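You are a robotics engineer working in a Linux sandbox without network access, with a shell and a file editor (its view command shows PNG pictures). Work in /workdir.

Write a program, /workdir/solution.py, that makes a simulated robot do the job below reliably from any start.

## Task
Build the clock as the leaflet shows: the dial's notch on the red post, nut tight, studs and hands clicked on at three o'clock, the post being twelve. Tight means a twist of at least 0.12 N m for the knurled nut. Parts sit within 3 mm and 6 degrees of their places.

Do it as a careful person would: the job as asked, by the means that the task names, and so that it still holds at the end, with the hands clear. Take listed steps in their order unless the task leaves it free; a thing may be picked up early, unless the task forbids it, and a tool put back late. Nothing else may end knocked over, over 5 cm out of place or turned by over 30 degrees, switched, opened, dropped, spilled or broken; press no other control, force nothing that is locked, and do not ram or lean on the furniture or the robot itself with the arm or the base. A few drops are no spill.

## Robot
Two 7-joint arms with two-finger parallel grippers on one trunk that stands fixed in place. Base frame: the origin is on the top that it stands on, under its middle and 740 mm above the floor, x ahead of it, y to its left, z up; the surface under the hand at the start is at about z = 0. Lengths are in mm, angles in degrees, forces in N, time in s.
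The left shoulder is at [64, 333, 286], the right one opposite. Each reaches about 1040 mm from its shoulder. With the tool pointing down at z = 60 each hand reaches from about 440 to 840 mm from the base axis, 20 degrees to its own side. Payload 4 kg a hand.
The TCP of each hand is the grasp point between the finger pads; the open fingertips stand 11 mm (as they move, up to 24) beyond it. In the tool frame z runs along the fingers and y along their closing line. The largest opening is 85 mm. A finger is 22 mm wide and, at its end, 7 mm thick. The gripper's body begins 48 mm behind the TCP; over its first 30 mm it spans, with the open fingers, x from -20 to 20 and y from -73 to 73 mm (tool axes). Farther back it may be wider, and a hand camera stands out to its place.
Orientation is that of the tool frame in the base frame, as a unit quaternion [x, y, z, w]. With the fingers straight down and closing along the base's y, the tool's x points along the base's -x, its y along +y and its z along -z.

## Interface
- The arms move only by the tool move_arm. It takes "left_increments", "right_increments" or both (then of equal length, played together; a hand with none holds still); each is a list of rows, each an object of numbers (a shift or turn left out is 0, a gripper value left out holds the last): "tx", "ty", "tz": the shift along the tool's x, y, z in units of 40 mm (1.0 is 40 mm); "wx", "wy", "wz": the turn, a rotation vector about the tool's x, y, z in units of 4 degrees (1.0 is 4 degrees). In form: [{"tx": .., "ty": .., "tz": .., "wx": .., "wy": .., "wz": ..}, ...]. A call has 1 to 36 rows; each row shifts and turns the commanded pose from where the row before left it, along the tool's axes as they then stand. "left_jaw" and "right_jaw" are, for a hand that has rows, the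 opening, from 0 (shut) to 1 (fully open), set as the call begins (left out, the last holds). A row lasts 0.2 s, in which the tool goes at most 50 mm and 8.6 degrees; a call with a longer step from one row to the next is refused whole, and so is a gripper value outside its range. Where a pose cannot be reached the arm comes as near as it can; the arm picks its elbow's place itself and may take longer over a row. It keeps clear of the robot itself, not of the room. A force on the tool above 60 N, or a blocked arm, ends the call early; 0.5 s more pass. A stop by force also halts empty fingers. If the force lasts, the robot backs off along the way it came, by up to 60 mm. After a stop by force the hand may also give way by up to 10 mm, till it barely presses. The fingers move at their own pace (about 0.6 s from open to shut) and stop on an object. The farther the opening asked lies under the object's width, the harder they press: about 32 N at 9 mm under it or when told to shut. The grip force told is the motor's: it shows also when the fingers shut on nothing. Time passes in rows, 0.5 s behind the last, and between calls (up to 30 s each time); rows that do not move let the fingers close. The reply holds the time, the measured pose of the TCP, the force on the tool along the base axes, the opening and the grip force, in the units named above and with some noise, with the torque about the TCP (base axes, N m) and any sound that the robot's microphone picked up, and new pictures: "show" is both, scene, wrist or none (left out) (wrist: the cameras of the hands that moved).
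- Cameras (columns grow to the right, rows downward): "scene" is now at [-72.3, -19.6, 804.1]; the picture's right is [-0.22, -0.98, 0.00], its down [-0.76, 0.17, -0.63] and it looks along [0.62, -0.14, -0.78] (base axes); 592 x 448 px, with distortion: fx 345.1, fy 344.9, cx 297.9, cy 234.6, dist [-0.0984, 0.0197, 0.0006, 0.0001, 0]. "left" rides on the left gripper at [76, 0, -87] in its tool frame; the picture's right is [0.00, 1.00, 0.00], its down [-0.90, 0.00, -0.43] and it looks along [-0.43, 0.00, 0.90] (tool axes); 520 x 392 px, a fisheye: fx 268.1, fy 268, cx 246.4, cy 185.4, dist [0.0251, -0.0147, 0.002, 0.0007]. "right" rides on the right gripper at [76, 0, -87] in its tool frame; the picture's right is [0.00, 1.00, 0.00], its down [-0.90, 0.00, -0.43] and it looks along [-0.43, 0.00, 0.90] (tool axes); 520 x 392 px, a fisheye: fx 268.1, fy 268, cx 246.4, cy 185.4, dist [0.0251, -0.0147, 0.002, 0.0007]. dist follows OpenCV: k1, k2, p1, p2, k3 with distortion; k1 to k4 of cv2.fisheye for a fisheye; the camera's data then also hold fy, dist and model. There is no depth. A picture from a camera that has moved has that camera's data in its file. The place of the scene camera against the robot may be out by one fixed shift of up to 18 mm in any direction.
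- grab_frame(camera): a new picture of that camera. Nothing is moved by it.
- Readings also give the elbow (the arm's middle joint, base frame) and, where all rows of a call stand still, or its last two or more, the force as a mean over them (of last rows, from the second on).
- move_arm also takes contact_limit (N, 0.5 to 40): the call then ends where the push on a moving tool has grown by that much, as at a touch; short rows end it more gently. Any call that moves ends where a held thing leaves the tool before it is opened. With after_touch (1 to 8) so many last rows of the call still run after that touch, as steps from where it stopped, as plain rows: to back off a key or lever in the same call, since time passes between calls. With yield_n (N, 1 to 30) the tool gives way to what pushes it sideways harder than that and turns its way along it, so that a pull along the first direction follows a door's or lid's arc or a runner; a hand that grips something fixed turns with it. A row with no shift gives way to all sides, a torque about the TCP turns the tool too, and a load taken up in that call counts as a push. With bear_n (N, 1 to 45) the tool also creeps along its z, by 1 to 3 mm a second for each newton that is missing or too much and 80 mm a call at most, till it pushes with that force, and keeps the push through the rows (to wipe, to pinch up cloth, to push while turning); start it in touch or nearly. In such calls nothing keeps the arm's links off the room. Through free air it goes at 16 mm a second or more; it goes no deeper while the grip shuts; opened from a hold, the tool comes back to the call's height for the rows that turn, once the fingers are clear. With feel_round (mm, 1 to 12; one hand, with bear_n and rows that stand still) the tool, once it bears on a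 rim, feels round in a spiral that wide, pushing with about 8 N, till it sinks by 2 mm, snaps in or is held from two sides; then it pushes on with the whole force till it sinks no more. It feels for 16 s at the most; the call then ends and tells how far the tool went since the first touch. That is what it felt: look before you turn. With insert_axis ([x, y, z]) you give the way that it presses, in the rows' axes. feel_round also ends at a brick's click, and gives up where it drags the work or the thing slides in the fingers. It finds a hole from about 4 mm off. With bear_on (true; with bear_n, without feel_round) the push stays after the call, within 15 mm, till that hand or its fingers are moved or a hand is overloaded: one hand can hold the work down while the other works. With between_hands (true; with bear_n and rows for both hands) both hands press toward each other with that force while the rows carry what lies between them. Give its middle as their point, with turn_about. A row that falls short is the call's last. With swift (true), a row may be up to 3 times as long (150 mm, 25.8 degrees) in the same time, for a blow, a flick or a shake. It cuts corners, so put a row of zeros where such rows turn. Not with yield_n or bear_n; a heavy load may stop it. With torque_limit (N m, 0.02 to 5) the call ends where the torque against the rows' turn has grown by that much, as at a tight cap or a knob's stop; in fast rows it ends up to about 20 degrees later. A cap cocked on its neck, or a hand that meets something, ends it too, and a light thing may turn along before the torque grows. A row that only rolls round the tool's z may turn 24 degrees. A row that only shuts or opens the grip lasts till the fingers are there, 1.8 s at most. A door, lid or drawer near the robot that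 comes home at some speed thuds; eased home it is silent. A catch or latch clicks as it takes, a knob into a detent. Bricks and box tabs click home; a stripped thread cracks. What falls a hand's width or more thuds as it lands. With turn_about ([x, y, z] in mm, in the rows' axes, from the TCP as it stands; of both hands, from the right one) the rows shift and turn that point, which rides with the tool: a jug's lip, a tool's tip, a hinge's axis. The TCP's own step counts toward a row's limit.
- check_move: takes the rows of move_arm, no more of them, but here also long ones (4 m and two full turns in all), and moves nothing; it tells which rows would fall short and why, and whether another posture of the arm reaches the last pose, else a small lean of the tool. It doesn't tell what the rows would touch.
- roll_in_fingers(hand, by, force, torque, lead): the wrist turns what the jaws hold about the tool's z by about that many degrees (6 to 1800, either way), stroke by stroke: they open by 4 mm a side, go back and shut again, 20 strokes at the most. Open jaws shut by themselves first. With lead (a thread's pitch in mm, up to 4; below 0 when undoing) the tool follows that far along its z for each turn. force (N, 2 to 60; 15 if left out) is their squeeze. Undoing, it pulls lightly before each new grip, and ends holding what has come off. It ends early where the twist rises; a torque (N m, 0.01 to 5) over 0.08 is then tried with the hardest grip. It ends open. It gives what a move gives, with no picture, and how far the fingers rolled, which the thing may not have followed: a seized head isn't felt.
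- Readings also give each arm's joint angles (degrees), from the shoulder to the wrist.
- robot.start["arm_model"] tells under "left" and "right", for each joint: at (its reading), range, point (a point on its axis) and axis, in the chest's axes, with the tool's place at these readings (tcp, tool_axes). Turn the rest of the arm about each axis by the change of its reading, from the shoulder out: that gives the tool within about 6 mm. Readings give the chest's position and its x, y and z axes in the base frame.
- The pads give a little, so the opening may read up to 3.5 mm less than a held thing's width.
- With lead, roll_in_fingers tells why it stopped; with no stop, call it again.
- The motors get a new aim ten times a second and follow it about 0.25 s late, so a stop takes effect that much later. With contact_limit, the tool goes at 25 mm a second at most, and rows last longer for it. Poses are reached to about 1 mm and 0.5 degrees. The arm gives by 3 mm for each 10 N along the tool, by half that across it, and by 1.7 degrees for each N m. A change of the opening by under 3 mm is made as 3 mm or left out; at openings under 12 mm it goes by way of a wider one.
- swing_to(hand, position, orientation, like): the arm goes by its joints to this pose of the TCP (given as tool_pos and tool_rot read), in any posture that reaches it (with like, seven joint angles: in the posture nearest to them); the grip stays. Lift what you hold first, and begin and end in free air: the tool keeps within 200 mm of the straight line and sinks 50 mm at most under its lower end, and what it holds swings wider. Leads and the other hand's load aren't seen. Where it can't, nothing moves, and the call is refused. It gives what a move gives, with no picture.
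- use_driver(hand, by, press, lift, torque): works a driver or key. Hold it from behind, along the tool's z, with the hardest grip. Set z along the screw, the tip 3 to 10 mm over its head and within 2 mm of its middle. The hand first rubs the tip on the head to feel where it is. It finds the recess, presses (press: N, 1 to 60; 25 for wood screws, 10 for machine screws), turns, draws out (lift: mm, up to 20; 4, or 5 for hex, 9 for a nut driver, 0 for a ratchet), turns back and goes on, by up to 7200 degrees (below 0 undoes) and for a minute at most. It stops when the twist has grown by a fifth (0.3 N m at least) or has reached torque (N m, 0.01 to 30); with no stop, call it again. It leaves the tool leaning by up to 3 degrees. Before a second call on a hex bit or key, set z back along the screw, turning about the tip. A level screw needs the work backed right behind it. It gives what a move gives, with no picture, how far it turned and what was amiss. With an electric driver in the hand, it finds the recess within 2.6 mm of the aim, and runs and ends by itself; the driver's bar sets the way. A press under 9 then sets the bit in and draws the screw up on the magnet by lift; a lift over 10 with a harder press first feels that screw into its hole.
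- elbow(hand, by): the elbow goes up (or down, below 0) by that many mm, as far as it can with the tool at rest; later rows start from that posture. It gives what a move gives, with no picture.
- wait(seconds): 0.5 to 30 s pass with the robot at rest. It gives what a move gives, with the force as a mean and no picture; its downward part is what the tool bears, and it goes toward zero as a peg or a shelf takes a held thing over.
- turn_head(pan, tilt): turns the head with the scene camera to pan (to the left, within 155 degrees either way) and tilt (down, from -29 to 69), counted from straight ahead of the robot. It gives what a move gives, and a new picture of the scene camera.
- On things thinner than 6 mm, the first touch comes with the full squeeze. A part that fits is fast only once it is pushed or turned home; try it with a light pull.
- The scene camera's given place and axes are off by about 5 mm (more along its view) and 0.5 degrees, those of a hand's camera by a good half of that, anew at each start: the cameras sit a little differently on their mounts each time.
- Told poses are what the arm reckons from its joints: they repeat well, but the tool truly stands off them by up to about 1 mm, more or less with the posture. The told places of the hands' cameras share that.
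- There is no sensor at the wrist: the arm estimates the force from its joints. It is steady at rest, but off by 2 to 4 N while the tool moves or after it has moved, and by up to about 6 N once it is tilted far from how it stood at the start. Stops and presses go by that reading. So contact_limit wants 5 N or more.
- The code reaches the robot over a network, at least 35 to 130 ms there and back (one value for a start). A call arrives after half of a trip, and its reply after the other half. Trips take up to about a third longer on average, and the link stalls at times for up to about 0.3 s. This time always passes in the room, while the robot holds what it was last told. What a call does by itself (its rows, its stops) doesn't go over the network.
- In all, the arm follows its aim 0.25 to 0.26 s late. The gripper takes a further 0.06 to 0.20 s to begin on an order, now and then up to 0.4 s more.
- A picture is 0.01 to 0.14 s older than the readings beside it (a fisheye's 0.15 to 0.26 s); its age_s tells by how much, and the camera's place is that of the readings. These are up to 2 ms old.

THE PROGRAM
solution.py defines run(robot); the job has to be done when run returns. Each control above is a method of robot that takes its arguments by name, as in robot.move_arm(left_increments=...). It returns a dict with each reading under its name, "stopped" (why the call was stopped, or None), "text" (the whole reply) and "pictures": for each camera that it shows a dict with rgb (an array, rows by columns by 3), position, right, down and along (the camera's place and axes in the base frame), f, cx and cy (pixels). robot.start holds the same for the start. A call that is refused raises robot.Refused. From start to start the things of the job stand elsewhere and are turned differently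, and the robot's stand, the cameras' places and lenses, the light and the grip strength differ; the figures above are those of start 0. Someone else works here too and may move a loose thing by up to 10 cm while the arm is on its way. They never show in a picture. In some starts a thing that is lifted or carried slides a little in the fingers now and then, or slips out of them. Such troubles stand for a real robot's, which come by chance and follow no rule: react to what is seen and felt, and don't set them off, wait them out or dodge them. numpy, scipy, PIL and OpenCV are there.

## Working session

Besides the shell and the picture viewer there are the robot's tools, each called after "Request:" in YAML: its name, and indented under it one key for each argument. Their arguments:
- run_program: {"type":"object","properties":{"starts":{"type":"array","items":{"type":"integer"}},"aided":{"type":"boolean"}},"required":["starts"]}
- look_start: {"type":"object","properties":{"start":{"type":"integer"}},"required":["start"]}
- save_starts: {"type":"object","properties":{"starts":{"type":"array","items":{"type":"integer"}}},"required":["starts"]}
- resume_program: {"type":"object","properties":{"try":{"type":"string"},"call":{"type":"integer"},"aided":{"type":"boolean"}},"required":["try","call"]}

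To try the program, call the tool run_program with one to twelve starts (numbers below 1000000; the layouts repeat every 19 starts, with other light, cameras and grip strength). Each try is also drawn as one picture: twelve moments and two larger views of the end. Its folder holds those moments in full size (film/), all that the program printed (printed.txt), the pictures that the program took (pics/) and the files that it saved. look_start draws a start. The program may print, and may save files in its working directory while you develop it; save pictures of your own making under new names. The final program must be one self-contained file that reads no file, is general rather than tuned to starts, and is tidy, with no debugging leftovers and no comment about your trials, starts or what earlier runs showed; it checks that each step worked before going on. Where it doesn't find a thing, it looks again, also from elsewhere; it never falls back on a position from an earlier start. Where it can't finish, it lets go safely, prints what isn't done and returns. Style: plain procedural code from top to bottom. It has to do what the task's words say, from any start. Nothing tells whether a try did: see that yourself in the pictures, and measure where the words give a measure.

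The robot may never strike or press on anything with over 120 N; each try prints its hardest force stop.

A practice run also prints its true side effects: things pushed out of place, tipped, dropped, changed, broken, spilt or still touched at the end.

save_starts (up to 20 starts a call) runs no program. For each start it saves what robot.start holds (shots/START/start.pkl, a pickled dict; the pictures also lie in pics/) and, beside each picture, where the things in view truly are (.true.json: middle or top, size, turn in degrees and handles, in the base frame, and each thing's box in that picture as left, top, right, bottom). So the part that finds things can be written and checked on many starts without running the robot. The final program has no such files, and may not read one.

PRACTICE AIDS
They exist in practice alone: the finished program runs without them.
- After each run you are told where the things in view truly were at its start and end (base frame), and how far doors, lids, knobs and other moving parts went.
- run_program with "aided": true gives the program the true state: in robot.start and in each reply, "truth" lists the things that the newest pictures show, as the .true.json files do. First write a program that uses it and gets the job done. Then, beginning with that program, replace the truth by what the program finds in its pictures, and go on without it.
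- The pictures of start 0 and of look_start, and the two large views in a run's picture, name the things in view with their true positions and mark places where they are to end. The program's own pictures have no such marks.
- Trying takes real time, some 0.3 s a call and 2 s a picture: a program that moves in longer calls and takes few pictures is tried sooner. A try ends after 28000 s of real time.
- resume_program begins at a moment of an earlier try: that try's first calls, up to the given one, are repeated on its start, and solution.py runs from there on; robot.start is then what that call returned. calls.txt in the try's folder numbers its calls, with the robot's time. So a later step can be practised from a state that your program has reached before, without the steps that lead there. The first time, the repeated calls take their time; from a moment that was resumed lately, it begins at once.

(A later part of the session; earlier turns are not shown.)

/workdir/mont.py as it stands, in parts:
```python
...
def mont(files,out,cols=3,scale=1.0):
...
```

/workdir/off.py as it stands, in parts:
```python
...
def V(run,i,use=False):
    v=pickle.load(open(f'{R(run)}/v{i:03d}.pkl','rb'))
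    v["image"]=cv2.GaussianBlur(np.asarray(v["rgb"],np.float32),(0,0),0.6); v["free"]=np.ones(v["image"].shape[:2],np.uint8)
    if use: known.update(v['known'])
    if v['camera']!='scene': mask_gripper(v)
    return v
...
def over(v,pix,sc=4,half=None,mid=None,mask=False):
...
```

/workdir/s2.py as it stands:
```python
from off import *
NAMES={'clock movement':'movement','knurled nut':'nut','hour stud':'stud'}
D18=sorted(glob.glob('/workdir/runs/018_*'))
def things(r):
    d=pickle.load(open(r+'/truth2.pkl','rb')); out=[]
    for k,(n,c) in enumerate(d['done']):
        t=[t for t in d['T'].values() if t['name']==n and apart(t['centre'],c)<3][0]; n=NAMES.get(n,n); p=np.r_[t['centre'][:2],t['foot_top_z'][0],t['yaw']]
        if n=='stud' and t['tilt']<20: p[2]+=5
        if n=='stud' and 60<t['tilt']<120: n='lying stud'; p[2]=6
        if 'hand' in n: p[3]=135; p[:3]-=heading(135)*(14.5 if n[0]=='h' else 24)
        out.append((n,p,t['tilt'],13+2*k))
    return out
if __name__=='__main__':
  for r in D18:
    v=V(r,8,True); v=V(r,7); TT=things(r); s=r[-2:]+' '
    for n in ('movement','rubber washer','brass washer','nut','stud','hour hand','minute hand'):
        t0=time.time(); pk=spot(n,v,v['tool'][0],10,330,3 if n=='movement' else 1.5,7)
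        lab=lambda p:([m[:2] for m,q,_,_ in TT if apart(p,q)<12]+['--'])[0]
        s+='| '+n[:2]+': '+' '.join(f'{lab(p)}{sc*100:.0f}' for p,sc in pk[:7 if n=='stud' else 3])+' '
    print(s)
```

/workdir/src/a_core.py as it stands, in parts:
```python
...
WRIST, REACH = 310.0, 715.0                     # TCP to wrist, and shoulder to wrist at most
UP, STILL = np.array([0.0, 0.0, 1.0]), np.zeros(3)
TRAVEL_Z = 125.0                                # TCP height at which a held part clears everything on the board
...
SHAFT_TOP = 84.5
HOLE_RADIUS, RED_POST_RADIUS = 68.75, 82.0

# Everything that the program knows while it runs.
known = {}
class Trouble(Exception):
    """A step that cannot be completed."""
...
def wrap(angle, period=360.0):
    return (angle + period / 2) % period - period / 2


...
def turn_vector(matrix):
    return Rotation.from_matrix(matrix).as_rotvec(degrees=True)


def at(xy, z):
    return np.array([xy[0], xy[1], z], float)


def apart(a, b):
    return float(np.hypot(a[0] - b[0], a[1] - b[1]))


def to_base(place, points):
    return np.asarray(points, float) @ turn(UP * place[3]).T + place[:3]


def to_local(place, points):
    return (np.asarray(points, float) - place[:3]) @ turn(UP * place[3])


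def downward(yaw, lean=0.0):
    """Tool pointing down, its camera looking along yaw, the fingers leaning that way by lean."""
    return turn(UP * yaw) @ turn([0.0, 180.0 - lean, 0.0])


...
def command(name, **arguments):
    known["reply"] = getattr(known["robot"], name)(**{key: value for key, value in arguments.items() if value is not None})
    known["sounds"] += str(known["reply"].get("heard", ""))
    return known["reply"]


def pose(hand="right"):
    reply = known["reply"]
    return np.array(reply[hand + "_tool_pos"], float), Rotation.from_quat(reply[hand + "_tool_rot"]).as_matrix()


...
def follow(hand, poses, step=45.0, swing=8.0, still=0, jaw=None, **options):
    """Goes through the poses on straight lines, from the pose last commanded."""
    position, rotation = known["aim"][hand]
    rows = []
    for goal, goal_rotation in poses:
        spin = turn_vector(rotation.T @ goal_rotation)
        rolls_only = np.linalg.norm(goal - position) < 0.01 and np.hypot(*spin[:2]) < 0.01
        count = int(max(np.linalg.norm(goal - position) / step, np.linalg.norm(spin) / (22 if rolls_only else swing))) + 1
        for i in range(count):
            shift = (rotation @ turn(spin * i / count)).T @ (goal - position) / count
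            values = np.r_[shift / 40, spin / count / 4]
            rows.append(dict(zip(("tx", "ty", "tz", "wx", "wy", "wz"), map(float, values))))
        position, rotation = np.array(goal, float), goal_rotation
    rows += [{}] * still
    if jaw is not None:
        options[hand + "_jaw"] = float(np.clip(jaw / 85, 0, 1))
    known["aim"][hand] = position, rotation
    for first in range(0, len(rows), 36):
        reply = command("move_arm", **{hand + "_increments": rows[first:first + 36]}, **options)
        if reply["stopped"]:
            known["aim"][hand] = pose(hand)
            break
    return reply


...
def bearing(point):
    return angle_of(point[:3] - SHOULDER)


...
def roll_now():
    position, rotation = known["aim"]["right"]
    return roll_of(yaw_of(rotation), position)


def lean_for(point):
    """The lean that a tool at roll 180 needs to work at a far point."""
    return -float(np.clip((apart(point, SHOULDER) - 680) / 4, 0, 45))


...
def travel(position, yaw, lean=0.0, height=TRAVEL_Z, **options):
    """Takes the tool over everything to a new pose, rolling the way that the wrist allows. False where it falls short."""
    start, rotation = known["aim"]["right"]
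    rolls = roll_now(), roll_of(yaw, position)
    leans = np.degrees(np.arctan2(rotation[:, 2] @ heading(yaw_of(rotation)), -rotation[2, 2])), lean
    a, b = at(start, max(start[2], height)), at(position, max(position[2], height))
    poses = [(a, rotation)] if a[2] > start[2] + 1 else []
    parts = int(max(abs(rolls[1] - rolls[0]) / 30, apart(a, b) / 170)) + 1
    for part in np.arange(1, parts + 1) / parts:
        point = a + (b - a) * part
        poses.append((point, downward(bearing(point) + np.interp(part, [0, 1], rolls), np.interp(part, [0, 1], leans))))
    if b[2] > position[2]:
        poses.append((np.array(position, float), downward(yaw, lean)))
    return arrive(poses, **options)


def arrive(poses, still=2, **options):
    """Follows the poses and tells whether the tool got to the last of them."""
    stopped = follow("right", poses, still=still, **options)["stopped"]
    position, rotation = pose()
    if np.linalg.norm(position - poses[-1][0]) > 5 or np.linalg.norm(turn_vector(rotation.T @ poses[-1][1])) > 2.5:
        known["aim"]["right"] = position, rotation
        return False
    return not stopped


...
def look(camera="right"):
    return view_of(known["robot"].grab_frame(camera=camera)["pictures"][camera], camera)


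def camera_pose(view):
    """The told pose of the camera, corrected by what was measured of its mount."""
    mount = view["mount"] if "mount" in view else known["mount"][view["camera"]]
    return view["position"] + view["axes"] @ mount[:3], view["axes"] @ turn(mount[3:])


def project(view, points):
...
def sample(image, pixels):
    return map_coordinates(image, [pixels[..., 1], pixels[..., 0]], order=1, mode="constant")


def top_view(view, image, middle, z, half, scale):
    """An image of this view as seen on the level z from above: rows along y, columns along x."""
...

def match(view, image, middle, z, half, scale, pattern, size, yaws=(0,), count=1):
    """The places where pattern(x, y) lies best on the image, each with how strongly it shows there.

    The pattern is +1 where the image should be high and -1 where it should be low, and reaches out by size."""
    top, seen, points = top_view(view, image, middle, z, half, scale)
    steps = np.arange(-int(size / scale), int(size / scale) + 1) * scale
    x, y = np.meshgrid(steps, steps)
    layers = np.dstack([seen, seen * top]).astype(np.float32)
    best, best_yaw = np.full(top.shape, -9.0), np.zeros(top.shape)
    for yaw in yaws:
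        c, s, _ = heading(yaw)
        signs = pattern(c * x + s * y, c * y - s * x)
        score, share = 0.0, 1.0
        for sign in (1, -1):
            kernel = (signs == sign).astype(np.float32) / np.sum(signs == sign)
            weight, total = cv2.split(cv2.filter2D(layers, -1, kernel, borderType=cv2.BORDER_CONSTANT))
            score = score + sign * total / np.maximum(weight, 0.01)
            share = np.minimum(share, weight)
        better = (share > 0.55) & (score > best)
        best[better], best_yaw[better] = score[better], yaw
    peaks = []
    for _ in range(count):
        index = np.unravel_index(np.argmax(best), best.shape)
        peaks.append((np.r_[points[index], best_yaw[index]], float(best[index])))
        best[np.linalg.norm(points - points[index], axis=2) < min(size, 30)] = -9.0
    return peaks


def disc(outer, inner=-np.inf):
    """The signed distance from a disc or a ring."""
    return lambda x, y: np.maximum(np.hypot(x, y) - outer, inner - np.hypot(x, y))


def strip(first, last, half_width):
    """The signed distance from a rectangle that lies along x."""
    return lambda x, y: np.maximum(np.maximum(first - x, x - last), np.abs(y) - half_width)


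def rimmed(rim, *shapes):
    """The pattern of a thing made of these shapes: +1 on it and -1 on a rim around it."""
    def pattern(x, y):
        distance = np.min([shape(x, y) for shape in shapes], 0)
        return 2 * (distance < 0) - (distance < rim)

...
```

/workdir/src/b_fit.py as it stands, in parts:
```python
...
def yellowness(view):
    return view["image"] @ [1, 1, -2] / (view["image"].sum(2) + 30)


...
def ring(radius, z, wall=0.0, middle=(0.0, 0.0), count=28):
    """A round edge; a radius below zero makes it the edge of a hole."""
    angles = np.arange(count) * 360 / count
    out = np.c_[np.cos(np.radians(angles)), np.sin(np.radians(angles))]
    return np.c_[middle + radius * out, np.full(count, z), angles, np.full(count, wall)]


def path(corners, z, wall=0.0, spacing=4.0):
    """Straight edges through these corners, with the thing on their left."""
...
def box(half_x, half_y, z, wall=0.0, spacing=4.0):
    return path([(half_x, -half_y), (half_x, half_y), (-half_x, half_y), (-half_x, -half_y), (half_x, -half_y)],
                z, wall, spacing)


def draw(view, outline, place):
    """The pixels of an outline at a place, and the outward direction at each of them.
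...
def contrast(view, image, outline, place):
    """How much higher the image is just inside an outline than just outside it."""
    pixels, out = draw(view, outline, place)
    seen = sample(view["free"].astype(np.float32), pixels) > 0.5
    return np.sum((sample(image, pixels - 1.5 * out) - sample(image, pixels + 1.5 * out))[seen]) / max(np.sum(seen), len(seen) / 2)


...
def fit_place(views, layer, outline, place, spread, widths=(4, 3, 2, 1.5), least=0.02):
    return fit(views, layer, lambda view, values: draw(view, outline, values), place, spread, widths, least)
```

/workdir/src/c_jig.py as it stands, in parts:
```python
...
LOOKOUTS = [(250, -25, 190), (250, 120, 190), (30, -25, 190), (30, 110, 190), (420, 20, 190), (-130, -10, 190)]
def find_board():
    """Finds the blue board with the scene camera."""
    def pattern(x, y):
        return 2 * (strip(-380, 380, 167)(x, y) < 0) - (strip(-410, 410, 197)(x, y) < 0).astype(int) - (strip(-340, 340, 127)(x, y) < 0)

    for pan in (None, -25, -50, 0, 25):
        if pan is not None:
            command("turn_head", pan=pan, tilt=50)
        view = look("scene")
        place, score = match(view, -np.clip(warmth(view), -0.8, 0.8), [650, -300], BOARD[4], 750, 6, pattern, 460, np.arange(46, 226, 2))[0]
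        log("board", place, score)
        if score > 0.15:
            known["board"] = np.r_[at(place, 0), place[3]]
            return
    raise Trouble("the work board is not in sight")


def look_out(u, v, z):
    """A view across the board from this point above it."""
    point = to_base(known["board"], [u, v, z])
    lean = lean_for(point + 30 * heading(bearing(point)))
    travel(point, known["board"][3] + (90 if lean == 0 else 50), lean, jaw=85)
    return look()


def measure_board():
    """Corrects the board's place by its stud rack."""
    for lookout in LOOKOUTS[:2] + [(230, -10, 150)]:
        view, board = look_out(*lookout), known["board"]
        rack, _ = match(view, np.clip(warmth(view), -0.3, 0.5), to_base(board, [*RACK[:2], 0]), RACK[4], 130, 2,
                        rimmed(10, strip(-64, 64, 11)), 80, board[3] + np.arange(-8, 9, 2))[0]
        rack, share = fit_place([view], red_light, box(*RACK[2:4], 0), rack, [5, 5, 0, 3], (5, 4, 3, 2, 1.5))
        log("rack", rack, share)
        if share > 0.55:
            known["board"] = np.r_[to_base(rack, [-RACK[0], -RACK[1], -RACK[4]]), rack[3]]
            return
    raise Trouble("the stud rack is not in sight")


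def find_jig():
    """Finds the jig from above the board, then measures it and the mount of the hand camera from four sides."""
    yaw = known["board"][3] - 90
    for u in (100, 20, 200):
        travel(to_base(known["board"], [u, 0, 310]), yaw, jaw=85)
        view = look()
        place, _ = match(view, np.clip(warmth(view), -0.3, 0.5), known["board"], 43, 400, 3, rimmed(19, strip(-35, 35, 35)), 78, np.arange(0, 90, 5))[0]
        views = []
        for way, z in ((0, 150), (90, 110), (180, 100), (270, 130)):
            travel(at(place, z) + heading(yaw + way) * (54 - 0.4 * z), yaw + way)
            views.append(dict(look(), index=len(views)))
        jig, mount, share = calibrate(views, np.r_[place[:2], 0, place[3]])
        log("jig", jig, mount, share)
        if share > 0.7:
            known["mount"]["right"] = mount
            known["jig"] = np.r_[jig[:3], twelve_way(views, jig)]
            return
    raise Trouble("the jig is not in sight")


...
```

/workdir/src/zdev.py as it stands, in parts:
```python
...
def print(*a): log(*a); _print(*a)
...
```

View /workdir/v/m.png

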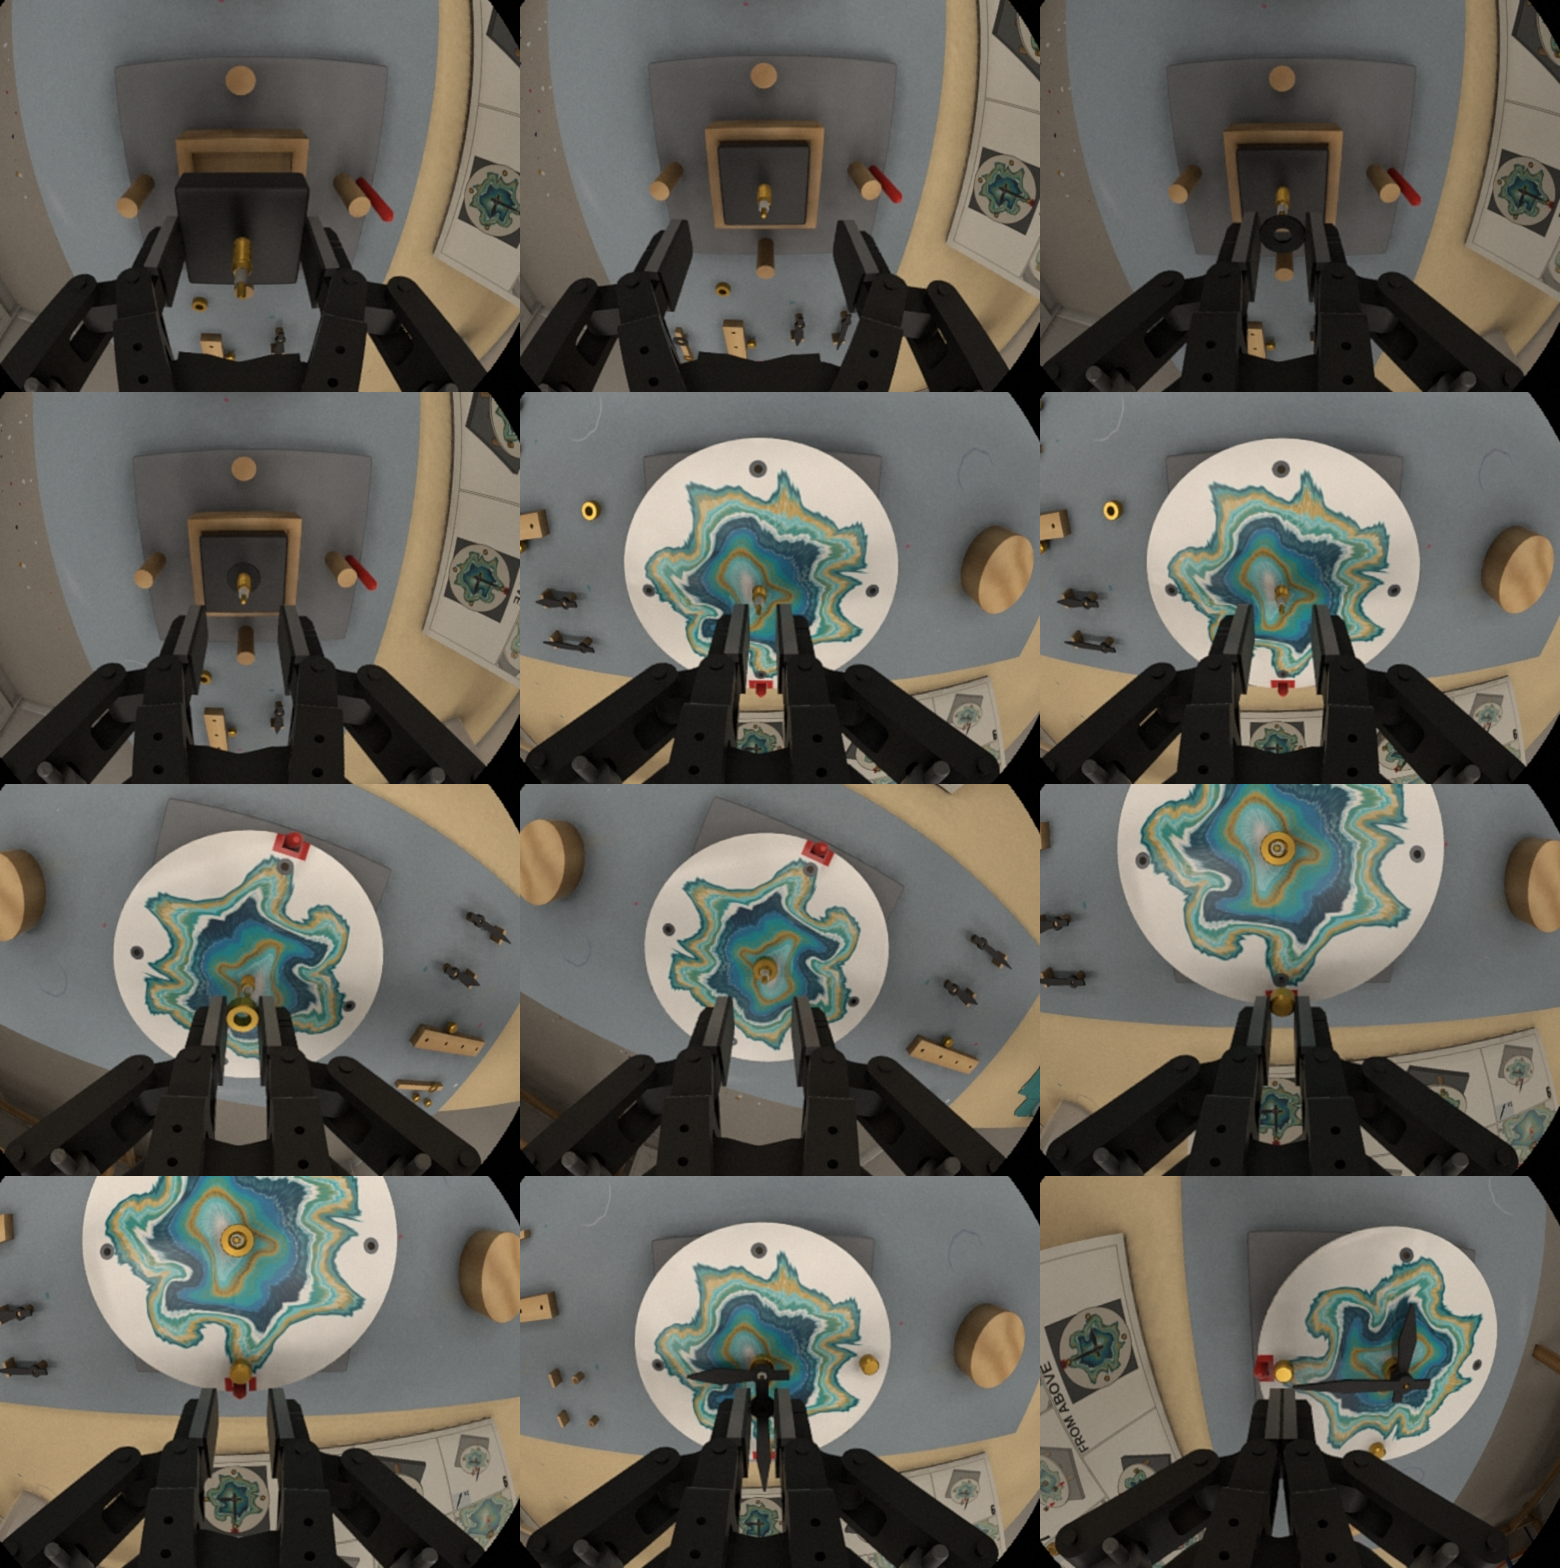

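```bash
cd /workdir && grep -n "roll_in\|feel_round" runs/013_start0/log.txt runs/015_start0/log.txt | cut -c1-700; grep -A14 "^\[166\]" runs/013_start0/texts.txt | cut -c1-400 | grep -v "joint\|elbow\|^left"; sed -n 1,12p runs/008_start0/log.txt | cut -c1-220; grep -n "g1[0-9]\.\|g2[0-2]\." runs/008_start0/log.txt | cut -c1-200 | head -4; cat runs/008_start0/printed.txt | grep held
```

```text
runs/013_start0/log.txt:60:   [160] t265 roll_in_fingers{hand: right, by: 1800, force: 20, torque: 0.17, lead: 0.75} p[587.3, -324.1, 88.7] e[-1.   0.6 -2. ] F[-0.6, 0.0, 1.4] g23.9  {'fingers rolled': 980.0, 'strokes': 6}
runs/013_start0/log.txt:65:   [163] t336 roll_in_fingers{hand: right, by: 1800, force: 20, torque: 0.17, lead: 0.75} p[586.2, -323.0, 88.3] e[-2.1  1.7 -0.4] F[0.2, -0.6, 1.2] g23.9  {'fingers rolled': 900.0, 'strokes': 6}
runs/013_start0/log.txt:70:   [166] t414 roll_in_fingers{hand: right, by: 1800, force: 20, torque: 0.17, lead: 0.75} p[586.6, -323.0, 87.9] e[-1.7  1.7  1.2] F[0.7, -0.9, 1.0] g23.9 the twist at the wrist rose to the torque asked for {'fingers rolled': 850.0, 'strokes': 7}
runs/013_start0/log.txt:134:   [212] t481 {right: 4, bear_n: 20, feel_round: 3} p[635.3, -371.0, 85.7] e[-1.5  2.8 -6.1] F[0.6, -0.8, 2.6] g12.0 stopped in row 4 (right hand): it sank and bears again, or is held from two sides; the commanded pose is now the measured one {'the right tool went since the first touch': [-1.6, 2.9, -6.2], 'heard': 'snap', 'stopped in row 4 (right hand)': 'it sank and bears again, or is held from two sides; the commanded pose is now the measured one'}
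runs/013_start0/log.txt:165:   [234] t511 {right: 4, bear_n: 15, feel_round: 3} p[586.4, -325.2, 97.8] e[-1.8 -0.4 -0.7] F[2.3, 0.5, 1.0] g12.0 stopped in row 4 (right hand): it sank and bears again, or is held from two sides; the commanded pose is now the measured one {'the right tool went since the first touch': [-2.1, -0.5, 0.0], 'stopped in row 4 (right hand)': 'it sank and bears again, or is held from two sides; the commanded pose is now the measured one'}
runs/013_start0/log.txt:197:   [257] t554 {right: 4, bear_n: 15, feel_round: 3} p[587.7, -324.8, 102.6] e[-0.9 -0.9 -1.7] F[0.2, 0.3, 2.8] g12.0 stopped in row 4 (right hand): it sank and bears again, or is held from two sides; the commanded pose is now the measured one {'the right tool went since the first touch': [-1.6, -0.5, -3.4], 'stopped in row 4 (right hand)': 'it sank and bears again, or is held from two sides; the commanded pose is now the measured one'}
runs/015_start0/log.txt:52:   [284] t570 {right: 4, bear_n: 10, feel_round: 3} p[588.2, -322.4, 103.9] e[ 0.4  2.5 -6.4] F[0.8, -1.3, 0.7] g12.0 stopped in row 4 (right hand): it sank and bears again, or is held from two sides; the commanded pose is now the measured one {'the right tool went since the first touch': [0.1, 2.4, -6.4], 'heard': 'snap', 'stopped in row 4 (right hand)': 'it sank and bears again, or is held from two sides; the commanded pose is now the measured one'}
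[166] t: 413.6
right_tool_pos: [586.6, -323.0, 87.9]
right_tool_rot: [-0.557, 0.83, -0.012, -0.003]
right_ft_force: [0.7, -0.9, 1.0]
right_mean force: [0.72, -0.8, 0.96]
right_ft_torque: [0.12, 0.04, 0.05]
   [1] t1 {right: 3} p[471.9, -585.7, 371.0] e[-0.5  0.1  1. ] F[-0.9, -0.6, -0.1] g85.1  
   [2] t4 {left: 6} p[330.3, 219.2, 380.3] e[ 0.3 -0.8  0.3] F[0.0, 0.0, -1.4] g85.1  
   [3] pic 1 scene ['find_board', 'run']
   [4] t8 {right: 11, right_jaw: 1.0} p[538.5, -228.2, 316.8] e[-0.  -0.1  0.8] F[0.1, -0.1, 0.2] g85.1  
   [5] pic 2 right ['find_jig', 'run']
   [6] t11 {right: 8} p[582.0, -330.1, 150.4] e[ 0.3 -0.9  0.4] F[0.2, 0.1, 1.1] g85.1  
   [7] pic 3 right ['find_jig', 'run']
   [8] t14 {right: 15} p[579.2, -318.6, 110.4] e[ 0.1 -0.8  0.4] F[-0.8, 1.0, -0.3] g85.1  
   [9] pic 4 right ['find_jig', 'run']
   [10] t18 {right: 16} p[575.9, -335.4, 100.8] e[-0.  -0.7  0.8] F[0.0, 0.4, 1.6] g85.1  
   [11] pic 5 right ['find_jig', 'run']
   [12] t22 {right: 16} p[587.7, -327.0, 130.5] e[ 0.3 -0.6  0.5] F[0.5, 0.0, 0.6] g85.1  
57:   [45] t68 {right: 3, right_jaw: 0.24} p[499.0, -69.6, 37.2] e[ 0.1 -0.2  0.1] F[-0.8, -0.1, 0.2] g22.1  
58:   [46] t69 {right: 3} p[499.0, -69.5, 37.2] e[ 0.1 -0.1  0.1] F[-0.9, -0.1, 0.2] g22.1  
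60:   [48] t71 {right: 7} p[499.2, -69.7, 77.4] e[ 0.3 -0.3  0.3] F[-0.6, 0.8, -0.7] g22.1  
63:   [50] t74 {right: 12} p[588.7, -326.0, 119.0] e[ 0.2 -0.7 -0.3] F[-1.1, -0.1, 1.1] g22.1  
held [ 0.03  0.41 29.  ] 55.9
held [-0.53 -0.3  22.34] 22.1
```

```bash
cd /workdir && python - <<'E'
import re
s=open('src/a_core.py').read()
s=s.replace('''def match(view, image, middle, z, half, scale, pattern, size, yaws=(0,), count=1):
    """The places where pattern(x, y) lies best on the image, each with how strongly it shows there.

    The pattern is +1 where the image should be high and -1 where it should be low, and reaches out by size."""
    top, seen, points = top_view(view, image, middle, z, half, scale)
''','''def match(view, image, middle, z, reach, scale, pattern, size, yaws=(0,), count=1):
    """The places within reach of a middle where pattern(x, y) lies best on the image, each with how strongly it shows.

    The pattern is +1 where the image should be high and -1 where it should be low, and spreads out by size."""
    top, seen, points = top_view(view, image, middle, z, reach + size, scale)
    near = np.linalg.norm(points - at(middle, z), axis=2) < reach
''').replace("better = (share > 0.55) & (score > best)","better = near & (share > 0.55) & (score > best)")
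s=s.replace('''        reply = command("move_arm", **{hand + "_increments": rows[first:first + 36]}, **options)
        if reply["stopped"]:
            known["aim"][hand] = pose(hand)
            break
    return reply
''','''        reply = command("move_arm", **{hand + "_increments": rows[first:first + 36]}, **options)
        if reply["stopped"]:
            known["aim"][hand] = pose(hand)
            break
    return reply
''')
s=s.replace('''    position, rotation = pose()
    if np.linalg.norm(position - poses[-1][0]) > 5 or np.linalg.norm(turn_vector(rotation.T @ poses[-1][1])) > 2.5:
        known["aim"]["right"] = position, rotation
        return False
    return not stopped
''','''    position, rotation = known["aim"]["right"] = pose()
    return not stopped and np.linalg.norm(position - poses[-1][0]) < 6 and np.linalg.norm(turn_vector(rotation.T @ poses[-1][1])) < 3
''')
s=s.replace('''    if b[2] > position[2]:
        poses.append((np.array(position, float), downward(yaw, lean)))
''','''    if b[2] > position[2]:
        poses.append((np.array(position, float), downward(yaw, lean)))
''')
s=s.replace('''HOLE_RADIUS, RED_POST_RADIUS = 68.75, 82.0
''','''DIAL_RADIUS, HOLE_RADIUS, RED_POST_RADIUS = 85.0, 68.75, 82.0
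''')
open('src/a_core.py','w').write(s)
s=open('src/c_jig.py').read()
s=s.replace("BOARD[4], 750, 6,","BOARD[4], 500, 7,").replace("RACK[4], 130, 2,","RACK[4], 70, 2,").replace('43, 400, 3,','43, 330, 3,')
open('src/c_jig.py','w').write(s)
E
cat > src/d_find.py <<'E'
# ---------------------------------------------------------------- finding the parts

def hand_outline(tip, widest, half_width):
    """The outline of a clock hand that points along x from its hub."""
    return np.vstack([ring(6, 5.5, 2, count=24)[[4, 5, 6, 7, 8, 16, 17, 18, 19, 20]],
                      path([(-7, 3.2), (-16, 3.2), (-16, -3.2), (-7, -3.2)], 5.5, 2, 2),
                      path([(7, -3.2), (widest, -half_width), (tip, 0), (widest, half_width), (7, 3.2)], 5.5, 2, 3)])


def part(outline, layer, shapes, length, width, turns=0, tips=(1.5, 3.5), squeeze=9):
    """How a part looks and how it is held.

    length is how far it reaches from its middle, width what the fingers span, turns the angle by which its looks
    repeat; tips are the heights over its underside that the fingertips may go down to."""
    rim = 2.5 + width / 12
    return dict(outline=outline, layer=layer, pattern=rimmed(rim, *shapes), size=length + rim, width=width, turns=turns,
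                tips=tips, squeeze=squeeze)


# A part's place is the middle of its underside (of a hand's hub, of a stud's head). A lying stud's pin points along its yaw.
PARTS = {
    "movement": part(box(27.8, 27.8, 15.6, 15.2), darkness, [strip(-28, 28, 28)], 42, 56, 90, tips=(8.5, 11.5)),
    "rubber washer": part(ring(10.8, 2.5, 2.5), darkness, [disc(11, 4.5)], 11, 22, tips=(-1.5, 0), squeeze=2),
    "brass washer": part(ring(8.3, 1.6, 1.6), yellowness, [disc(8, 4)], 8, 16, tips=(-1.5, 0), squeeze=4),
    "nut": part(ring(7.85, 8, 7.6), yellowness, [disc(7.8, 3.5)], 8, 16),
    "stud": part(ring(5.7, 8, 7.6), yellowness, [disc(6)], 6, 12),
    "pin-up stud": part(ring(6.35, 8, 7.6), yellowness, [disc(6)], 6, 12),
    "lying stud": part(np.vstack([path([(4.2, 3), (4.2, 6.2), (-2.5, 6.2), (-4.3, 4), (-4.3, -4), (-2.5, -6.2), (4.2, -6.2), (4.2, -3)], 6, spacing=1.3),
                                  path([(5, -2.1), (9, -1.8), (9, 1.8), (5, 2.1)], 6, spacing=1.2)]),
                       yellowness, [strip(-4, 4, 6), strip(4, 9, 2)], 9, 12, 360, tips=(1.5, 3)),
    "hour hand": part(hand_outline(45, 24, 5.5), darkness, [disc(6), strip(-16, 42, 3.5), strip(14, 32, 5)], 42, 12, 360, tips=(1.2,)),
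    "minute hand": part(hand_outline(64, 35, 4.2), darkness, [disc(6), strip(-16, 58, 3.5)], 58, 12, 360, tips=(1.2,)),
}
HANDS = ("hour hand", "minute hand")


def spot(name, view, middle, z, reach, scale, count=1):
    """The likeliest places of a part that lies at about the height z, each with its score."""
    part = PARTS[name]
    middle_z = part["outline"][0, 2] - part["outline"][0, 4] / 2
    yaws = np.arange(0, part["turns"] or 1, min(250 / part["size"], 10))
    peaks = match(view, part["layer"](view), middle, z + middle_z, reach, scale, part["pattern"], part["size"], yaws, count)
    return [(place - [0, 0, middle_z, 0], score) for place, score in peaks]


def measure(name, views, place, play=3.0, shift=3.0):
    """A part's place as these views show it, and the share of its outline that they show there."""
    part = PARTS[name]
    widths = (7, 4, 3, 2, 2) if name == "movement" else (4, 3, 2, 2)
    return fit_place(views, part["layer"], part["outline"], place, [shift, shift, play, 6 * bool(part["turns"])], widths)


def clearest(name, view, places):
    """Of these places, the one where the view shows a part's outline most clearly."""
    image = PARTS[name]["layer"](view)
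    return max(places, key=lambda place: contrast(view, image, PARTS[name]["outline"], place))


def locate(name, views, guess):
    """Measures a part near a guess, from a view straight above it and a slanting one."""
    size, origin = PARTS[name]["size"], camera_pose(views[0])[0]
    place, _ = spot(name, views[0], guess, guess[2], 9 + size / 8, 0.3 + size / 100)[0]
    ray = np.r_[(origin - place[:3]) / (origin[2] - place[2]), 0]
    return measure(name, views, clearest(name, views[1], [place + rise * ray for rise in range(-12, 17)]))


def brass_kind(view, place):
    """Tells the brass parts apart by their middles, as seen from straight above."""
    def rings(layer, *radii):
        image = layer(view)
        return [sample(image, project(view, to_base(place, ring(radius, 6)[:, :3]))) for radius in radii]

    middle, face, ground = (np.median(values) for values in rings(yellowness, 1.5, 4.8, 11))
    pin, head, outside = rings(brightness, 1.8, 3.7, 11)
    if middle - ground < 0.75 * (face - ground):
        return "nut" if pin.mean() < 0.8 * np.median(outside) else "brass washer"
    if head.std() > 0.05 * head.mean():
        return "lying stud"
    return "pin-up stud" if pin.mean() < 0.937 * head.mean() else "stud"


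def identify(name, views, guess):
    """What lies near a guess, of the parts that look like this one: its kind, its place and its outline's share."""
    kinds = HANDS if name in HANDS else [name]
    if PARTS[name]["layer"] is yellowness:
        guess, _ = locate(name, views, guess)
        kinds = [brass_kind(views[0], guess)]
    return max(((kind, *locate(kind, views, guess)) for kind in kinds), key=lambda entry: entry[2])


def on_clock(view, place):
    """Whether the line of sight to a place passes through what has been built so far."""
    origin, radius = camera_pose(view)[0], DIAL_RADIUS + 5 if "dial" in known["fitted"] else 45
    return any(apart(origin + (place[:3] - origin) * (origin[2] - z) / (origin[2] - place[2]), known["jig"]) < radius for z in (50, 70))


def candidates(name, view):
    """The places in a look-out view that may hold a loose part, the likeliest first."""
    found = []
    for place, score in spot(name, view, view["tool"][0], 10, 270, 1.3 + PARTS[name]["size"] / 40, 12):
        u, v, _ = to_local(known["board"], place[:3])
        if abs(u) < 520 and abs(v) < 190 and not on_clock(view, place):
            fitted, share = measure(name, [view], place, 1.0)
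            found.append((score * (0.2 + share), fitted))
    log("  candidates", name, [(round(m, 2), np.round(to_local(known["board"], p[:3])[:2]).tolist()) for m, p in sorted(found, key=lambda entry: -entry[0])[:6]])
    return [place for merit, place in sorted(found, key=lambda entry: -entry[0]) if merit > 0.05]


def close_views(guess):
    """A view from straight above a point and a slanting one."""
    lean, yaw = lean_for(guess), bearing(guess) + np.clip(roll_now(), 150, 210)
    z = max(guess[2] + 70, 120 if apart(guess, known["jig"]) < 230 else 85)
    travel(at(guess, z) - at(downward(yaw, lean) @ CAMERA, 0), yaw, lean, jaw=85)
    above = look()
    travel(at(guess, z), yaw, lean, height=z)
    return above, look()


def guesses(name, hints):
    """Yields places to look for a part at: the hints, then what the look-outs suggest."""
    yield from hints
    for lookout in LOOKOUTS:
        yield from candidates(name, look_out(*lookout))[:3]


def find(name, hints=()):
    """Searches for a loose part; gives its kind, its place and the two close views of it."""
    tried = []
    for guess in guesses(name, hints):
        if all(apart(guess, other) > 8 for other in tried):
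            tried.append(guess)
            views = close_views(guess)
            kind, place, share = identify(name, views, guess)
            log("  found", kind, place, share)
            if kind.endswith(name) and share > 0.55:
                return kind, place, views
    raise Trouble("the %s is nowhere in sight" % name)
E
sed -i 's/^UP, STILL = /CAMERA = np.array([76.0, 0.0, -87.0])           # in the tool'"'"'s axes\nUP, STILL = /' src/a_core.py
cat >> off.py <<'E'
def log(*a): pass
known['fitted']=[]
E
cat > s5.py <<'E'
from s2 import *
np.random.seed(0)
from collections import defaultdict
S=defaultdict(list)
for r in D18:
    for n,p,tilt,i in things(r):
        vs=[V(r,i,True),V(r,i+1)]; g=p+np.r_[np.random.uniform(-4,4,3),0]
        true='pin-up stud' if tilt>120 else n
        ask=['stud'] if 'stud' in n else [n]
        k,q,sh=identify(ask[0],vs,g)
        e=q-p; e[3]=wrap(e[3],PARTS[n]['turns'] or 1e-9)
        if k!=true: print('WRONG',r,true,k,sh)
        S[true].append(np.r_[e,sh])
        for m in {'nut':['brass washer'],'stud':['brass washer','nut'],'lying stud':['brass washer','nut'],'hour hand':['minute hand','rubber washer'],'minute hand':['hour hand','rubber washer'],'movement':['rubber washer','hour hand']}.get(n,[]):
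            k,q,sh=identify(m,vs,g)
            if k==m and sh>0.4: print('confusable',r,true,'as',m,sh)
for n,a in S.items():
    a=np.array(a); print(n,len(a),'mean',a.mean(0),'min',a.min(0),'max',a.max(0))
E
cat > s3.py <<'E'
from s2 import *
def log(*a): pass
for r in D18:
    v=V(r,8,True); known['fitted']=[]; v=V(r,7); TT=things(r); s=r[-2:]+' '
    for n in ('movement','rubber washer','brass washer','nut','stud','hour hand','minute hand'):
        t0=time.time(); pk=candidates(n,v)
        lab=lambda p:([m[:2] for m,q,_,_ in TT if apart(p,q)<(9 if m!='movement' else 14)]+['--'])[0]
        s+='| '+n[:2].upper()+': '+' '.join(f'{lab(p)}' for p in pk[:8 if n=='stud' else 4])+' '
    print(s,round(time.time()-t0,1))
E
python s5.py; python s3.py
```

```text
movement 10 mean [ 0.05 -0.28 -0.26 -0.1   0.91] min [-1.19 -0.77 -1.05 -0.51  0.75] max [1.62 0.42 1.06 0.15 1.  ]
rubber washer 10 mean [-0.24 -0.   -1.32  0.    0.92] min [-1.06 -0.59 -2.19  0.    0.71] max [ 0.45  0.57 -0.32  0.    1.  ]
brass washer 10 mean [-0.21 -0.27 -1.04  0.    0.77] min [-1.07 -1.02 -1.84  0.    0.66] max [ 0.65  0.54 -0.19  0.    0.91]
nut 10 mean [-0.37 -0.1   0.44 -0.    0.79] min [-1.2  -0.58 -1.17 -0.    0.68] max [0.98 0.31 1.43 0.   0.86]
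stud 34 mean [-0.17 -0.1  -0.33 -0.    0.88] min [-1.18 -1.06 -1.52 -0.    0.7 ] max [0.96 0.97 1.04 0.   1.  ]
pin-up stud 5 mean [-0.21 -0.19 -1.28 -0.    0.74] min [-0.83 -0.49 -2.74 -0.    0.68] max [ 0.73  0.17 -0.03 -0.    0.77]
hour hand 10 mean [-0.26  0.25 -0.69  0.02  0.88] min [-0.92 -0.64 -2.15 -0.62  0.83] max [0.73 1.45 0.64 0.77 0.93]
minute hand 10 mean [-0.23  0.31 -1.09 -0.03  0.9 ] min [-1.08 -0.7  -2.24 -0.61  0.85] max [0.83 1.04 0.05 0.82 0.93]
lying stud 1 mean [ -0.72  -2.01  -0.31 -91.55   0.47] min [ -0.72  -2.01  -0.31 -91.55   0.47] max [ -0.72  -2.01  -0.31 -91.55   0.47]
20 | MO: mo | RU: ru | BR: nu br st st | NU: nu br st mo | ST: st st st mo -- ru st nu | HO: ho mi -- -- | MI: mi -- -- --  1.4
23 | MO: mo | RU: ru | BR: nu br st st | NU: nu st st st | ST: st st st st mo -- nu ru | HO: ho mi -- -- | MI: mi -- -- --  1.4
24 | MO: mo | RU: ru | BR: nu br st st | NU: nu br st st | ST: st st st st mo -- nu -- | HO: ho mi -- -- | MI: mi -- -- --  1.4
26 | MO: mo | RU: ru -- mi -- | BR: nu br st st | NU: nu br st st | ST: st st st st nu -- ru nu | HO: ho mi -- -- | MI: mi -- -- --  1.4
30 | MO: mo | RU: ru | BR: nu br st st | NU: nu br st st | ST: st st st st -- ru nu -- | HO: ho -- mi -- | MI: mi -- -- --  1.4
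31 | MO: mo | RU: ru ho -- mi | BR: nu br st st | NU: nu br st st | ST: st st ly st mo nu -- ru | HO: ho mi -- -- | MI: mi -- -- --  1.4
32 | MO: mo | RU: ru | BR: nu br st st | NU: nu br st st | ST: st st mo st -- nu ru st | HO: ho mi -- -- | MI: mi -- -- --  1.4
33 | MO: mo | RU: ru -- | BR: nu br -- st | NU: nu br mo st | ST: st st st st mo nu -- ru | HO: ho -- mi -- | MI: mi -- -- --  1.4
36 | MO: mo | RU: ru -- mi | BR: nu br st st | NU: nu br st st | ST: st st st st mo -- nu ru | HO: ho mi -- -- | MI: mi -- -- --  1.4
37 | MO: mo | RU: ru -- | BR: nu br mo st | NU: nu st st st | ST: st st st st mo -- ru -- | HO: ho -- mi -- | MI: mi -- -- --  1.4
```

```bash
cd /workdir && cat > s10.py <<'E'
from s2 import *
def log(*a): pass
for r in D18:
    v=V(r,8,True); v=V(r,7); y=yellowness(v); B=known['board']
    f=lambda P:np.median(sample(y,project(v,np.array(P))))
    TT=things(r)
    print(r[-2:],'rack %.2f table %.2f board %.2f'%(f(to_base(B,[[265+k,-10,18] for k in range(-50,50,5)])),f(to_base(B,[[420,k,0] for k in range(-100,0,5)])),f(to_base(B,[[170,k,6] for k in range(-100,0,5)]))),
      'studs',np.array([f([q[:3]+[0,0,6]]) for n,q,_,_ in TT if 'stud' in n]),'pct',np.percentile(y[v['free']>0],[50,80,90,95,98]))
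r=D18[5]
for n,p,tilt,i in things(r):
    if n=='lying stud':
        vs=[V(r,i,True),V(r,i+1)]; k,q,sh=identify('stud',vs,p); print(q,sh)
        L=[]
        for v in vs:
            px=draw(v,PARTS[n]['outline'],q)[0]; L.append(over(v,px,sc=10,half=22))
            y=np.clip(yellowness(v)*200+40,0,255).astype(np.uint8); L.append(over(dict(v,rgb=np.dstack([y]*3)),px,sc=10,half=22))
        mont(L,'v/m.png',4)
E
python s10.py
```

```text
20 rack 0.24 table 0.18 board -0.05 studs [0.5  0.6  0.49 0.54] pct [-0.04  0.18  0.19  0.23  0.27]
23 rack 0.30 table 0.24 board 0.01 studs [0.53 0.6  0.5  0.53] pct [0.03 0.24 0.25 0.28 0.33]
24 rack 0.24 table 0.19 board -0.05 studs [0.51 0.51 0.5  0.51] pct [-0.04  0.19  0.19  0.24  0.28]
26 rack 0.24 table 0.18 board -0.06 studs [0.48 0.49 0.49 0.47] pct [-0.04  0.18  0.18  0.22  0.26]
30 rack 0.23 table 0.17 board -0.06 studs [0.5  0.68 0.42 0.5 ] pct [-0.06  0.17  0.17  0.23  0.27]
31 rack 0.25 table 0.19 board -0.02 studs [0.49 0.64 0.51 0.44] pct [0.   0.2  0.2  0.24 0.28]
32 rack 0.25 table 0.20 board 0.02 studs [0.51 0.5  0.52 0.5 ] pct [-0.02  0.19  0.2   0.24  0.29]
33 rack 0.26 table 0.20 board -0.04 studs [0.49 0.52 0.5  0.52] pct [-0.02  0.2   0.2   0.25  0.28]
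36 rack 0.24 table 0.19 board -0.03 studs [0.5  0.51 0.38 0.38] pct [-0.03  0.19  0.19  0.24  0.28]
37 rack 0.21 table 0.15 board -0.07 studs [0.46 0.43 0.42 0.46] pct [-0.05  0.15  0.16  0.21  0.27]
[ 517.28 -127.01    5.69   66.45] 0.4696969696969697
```

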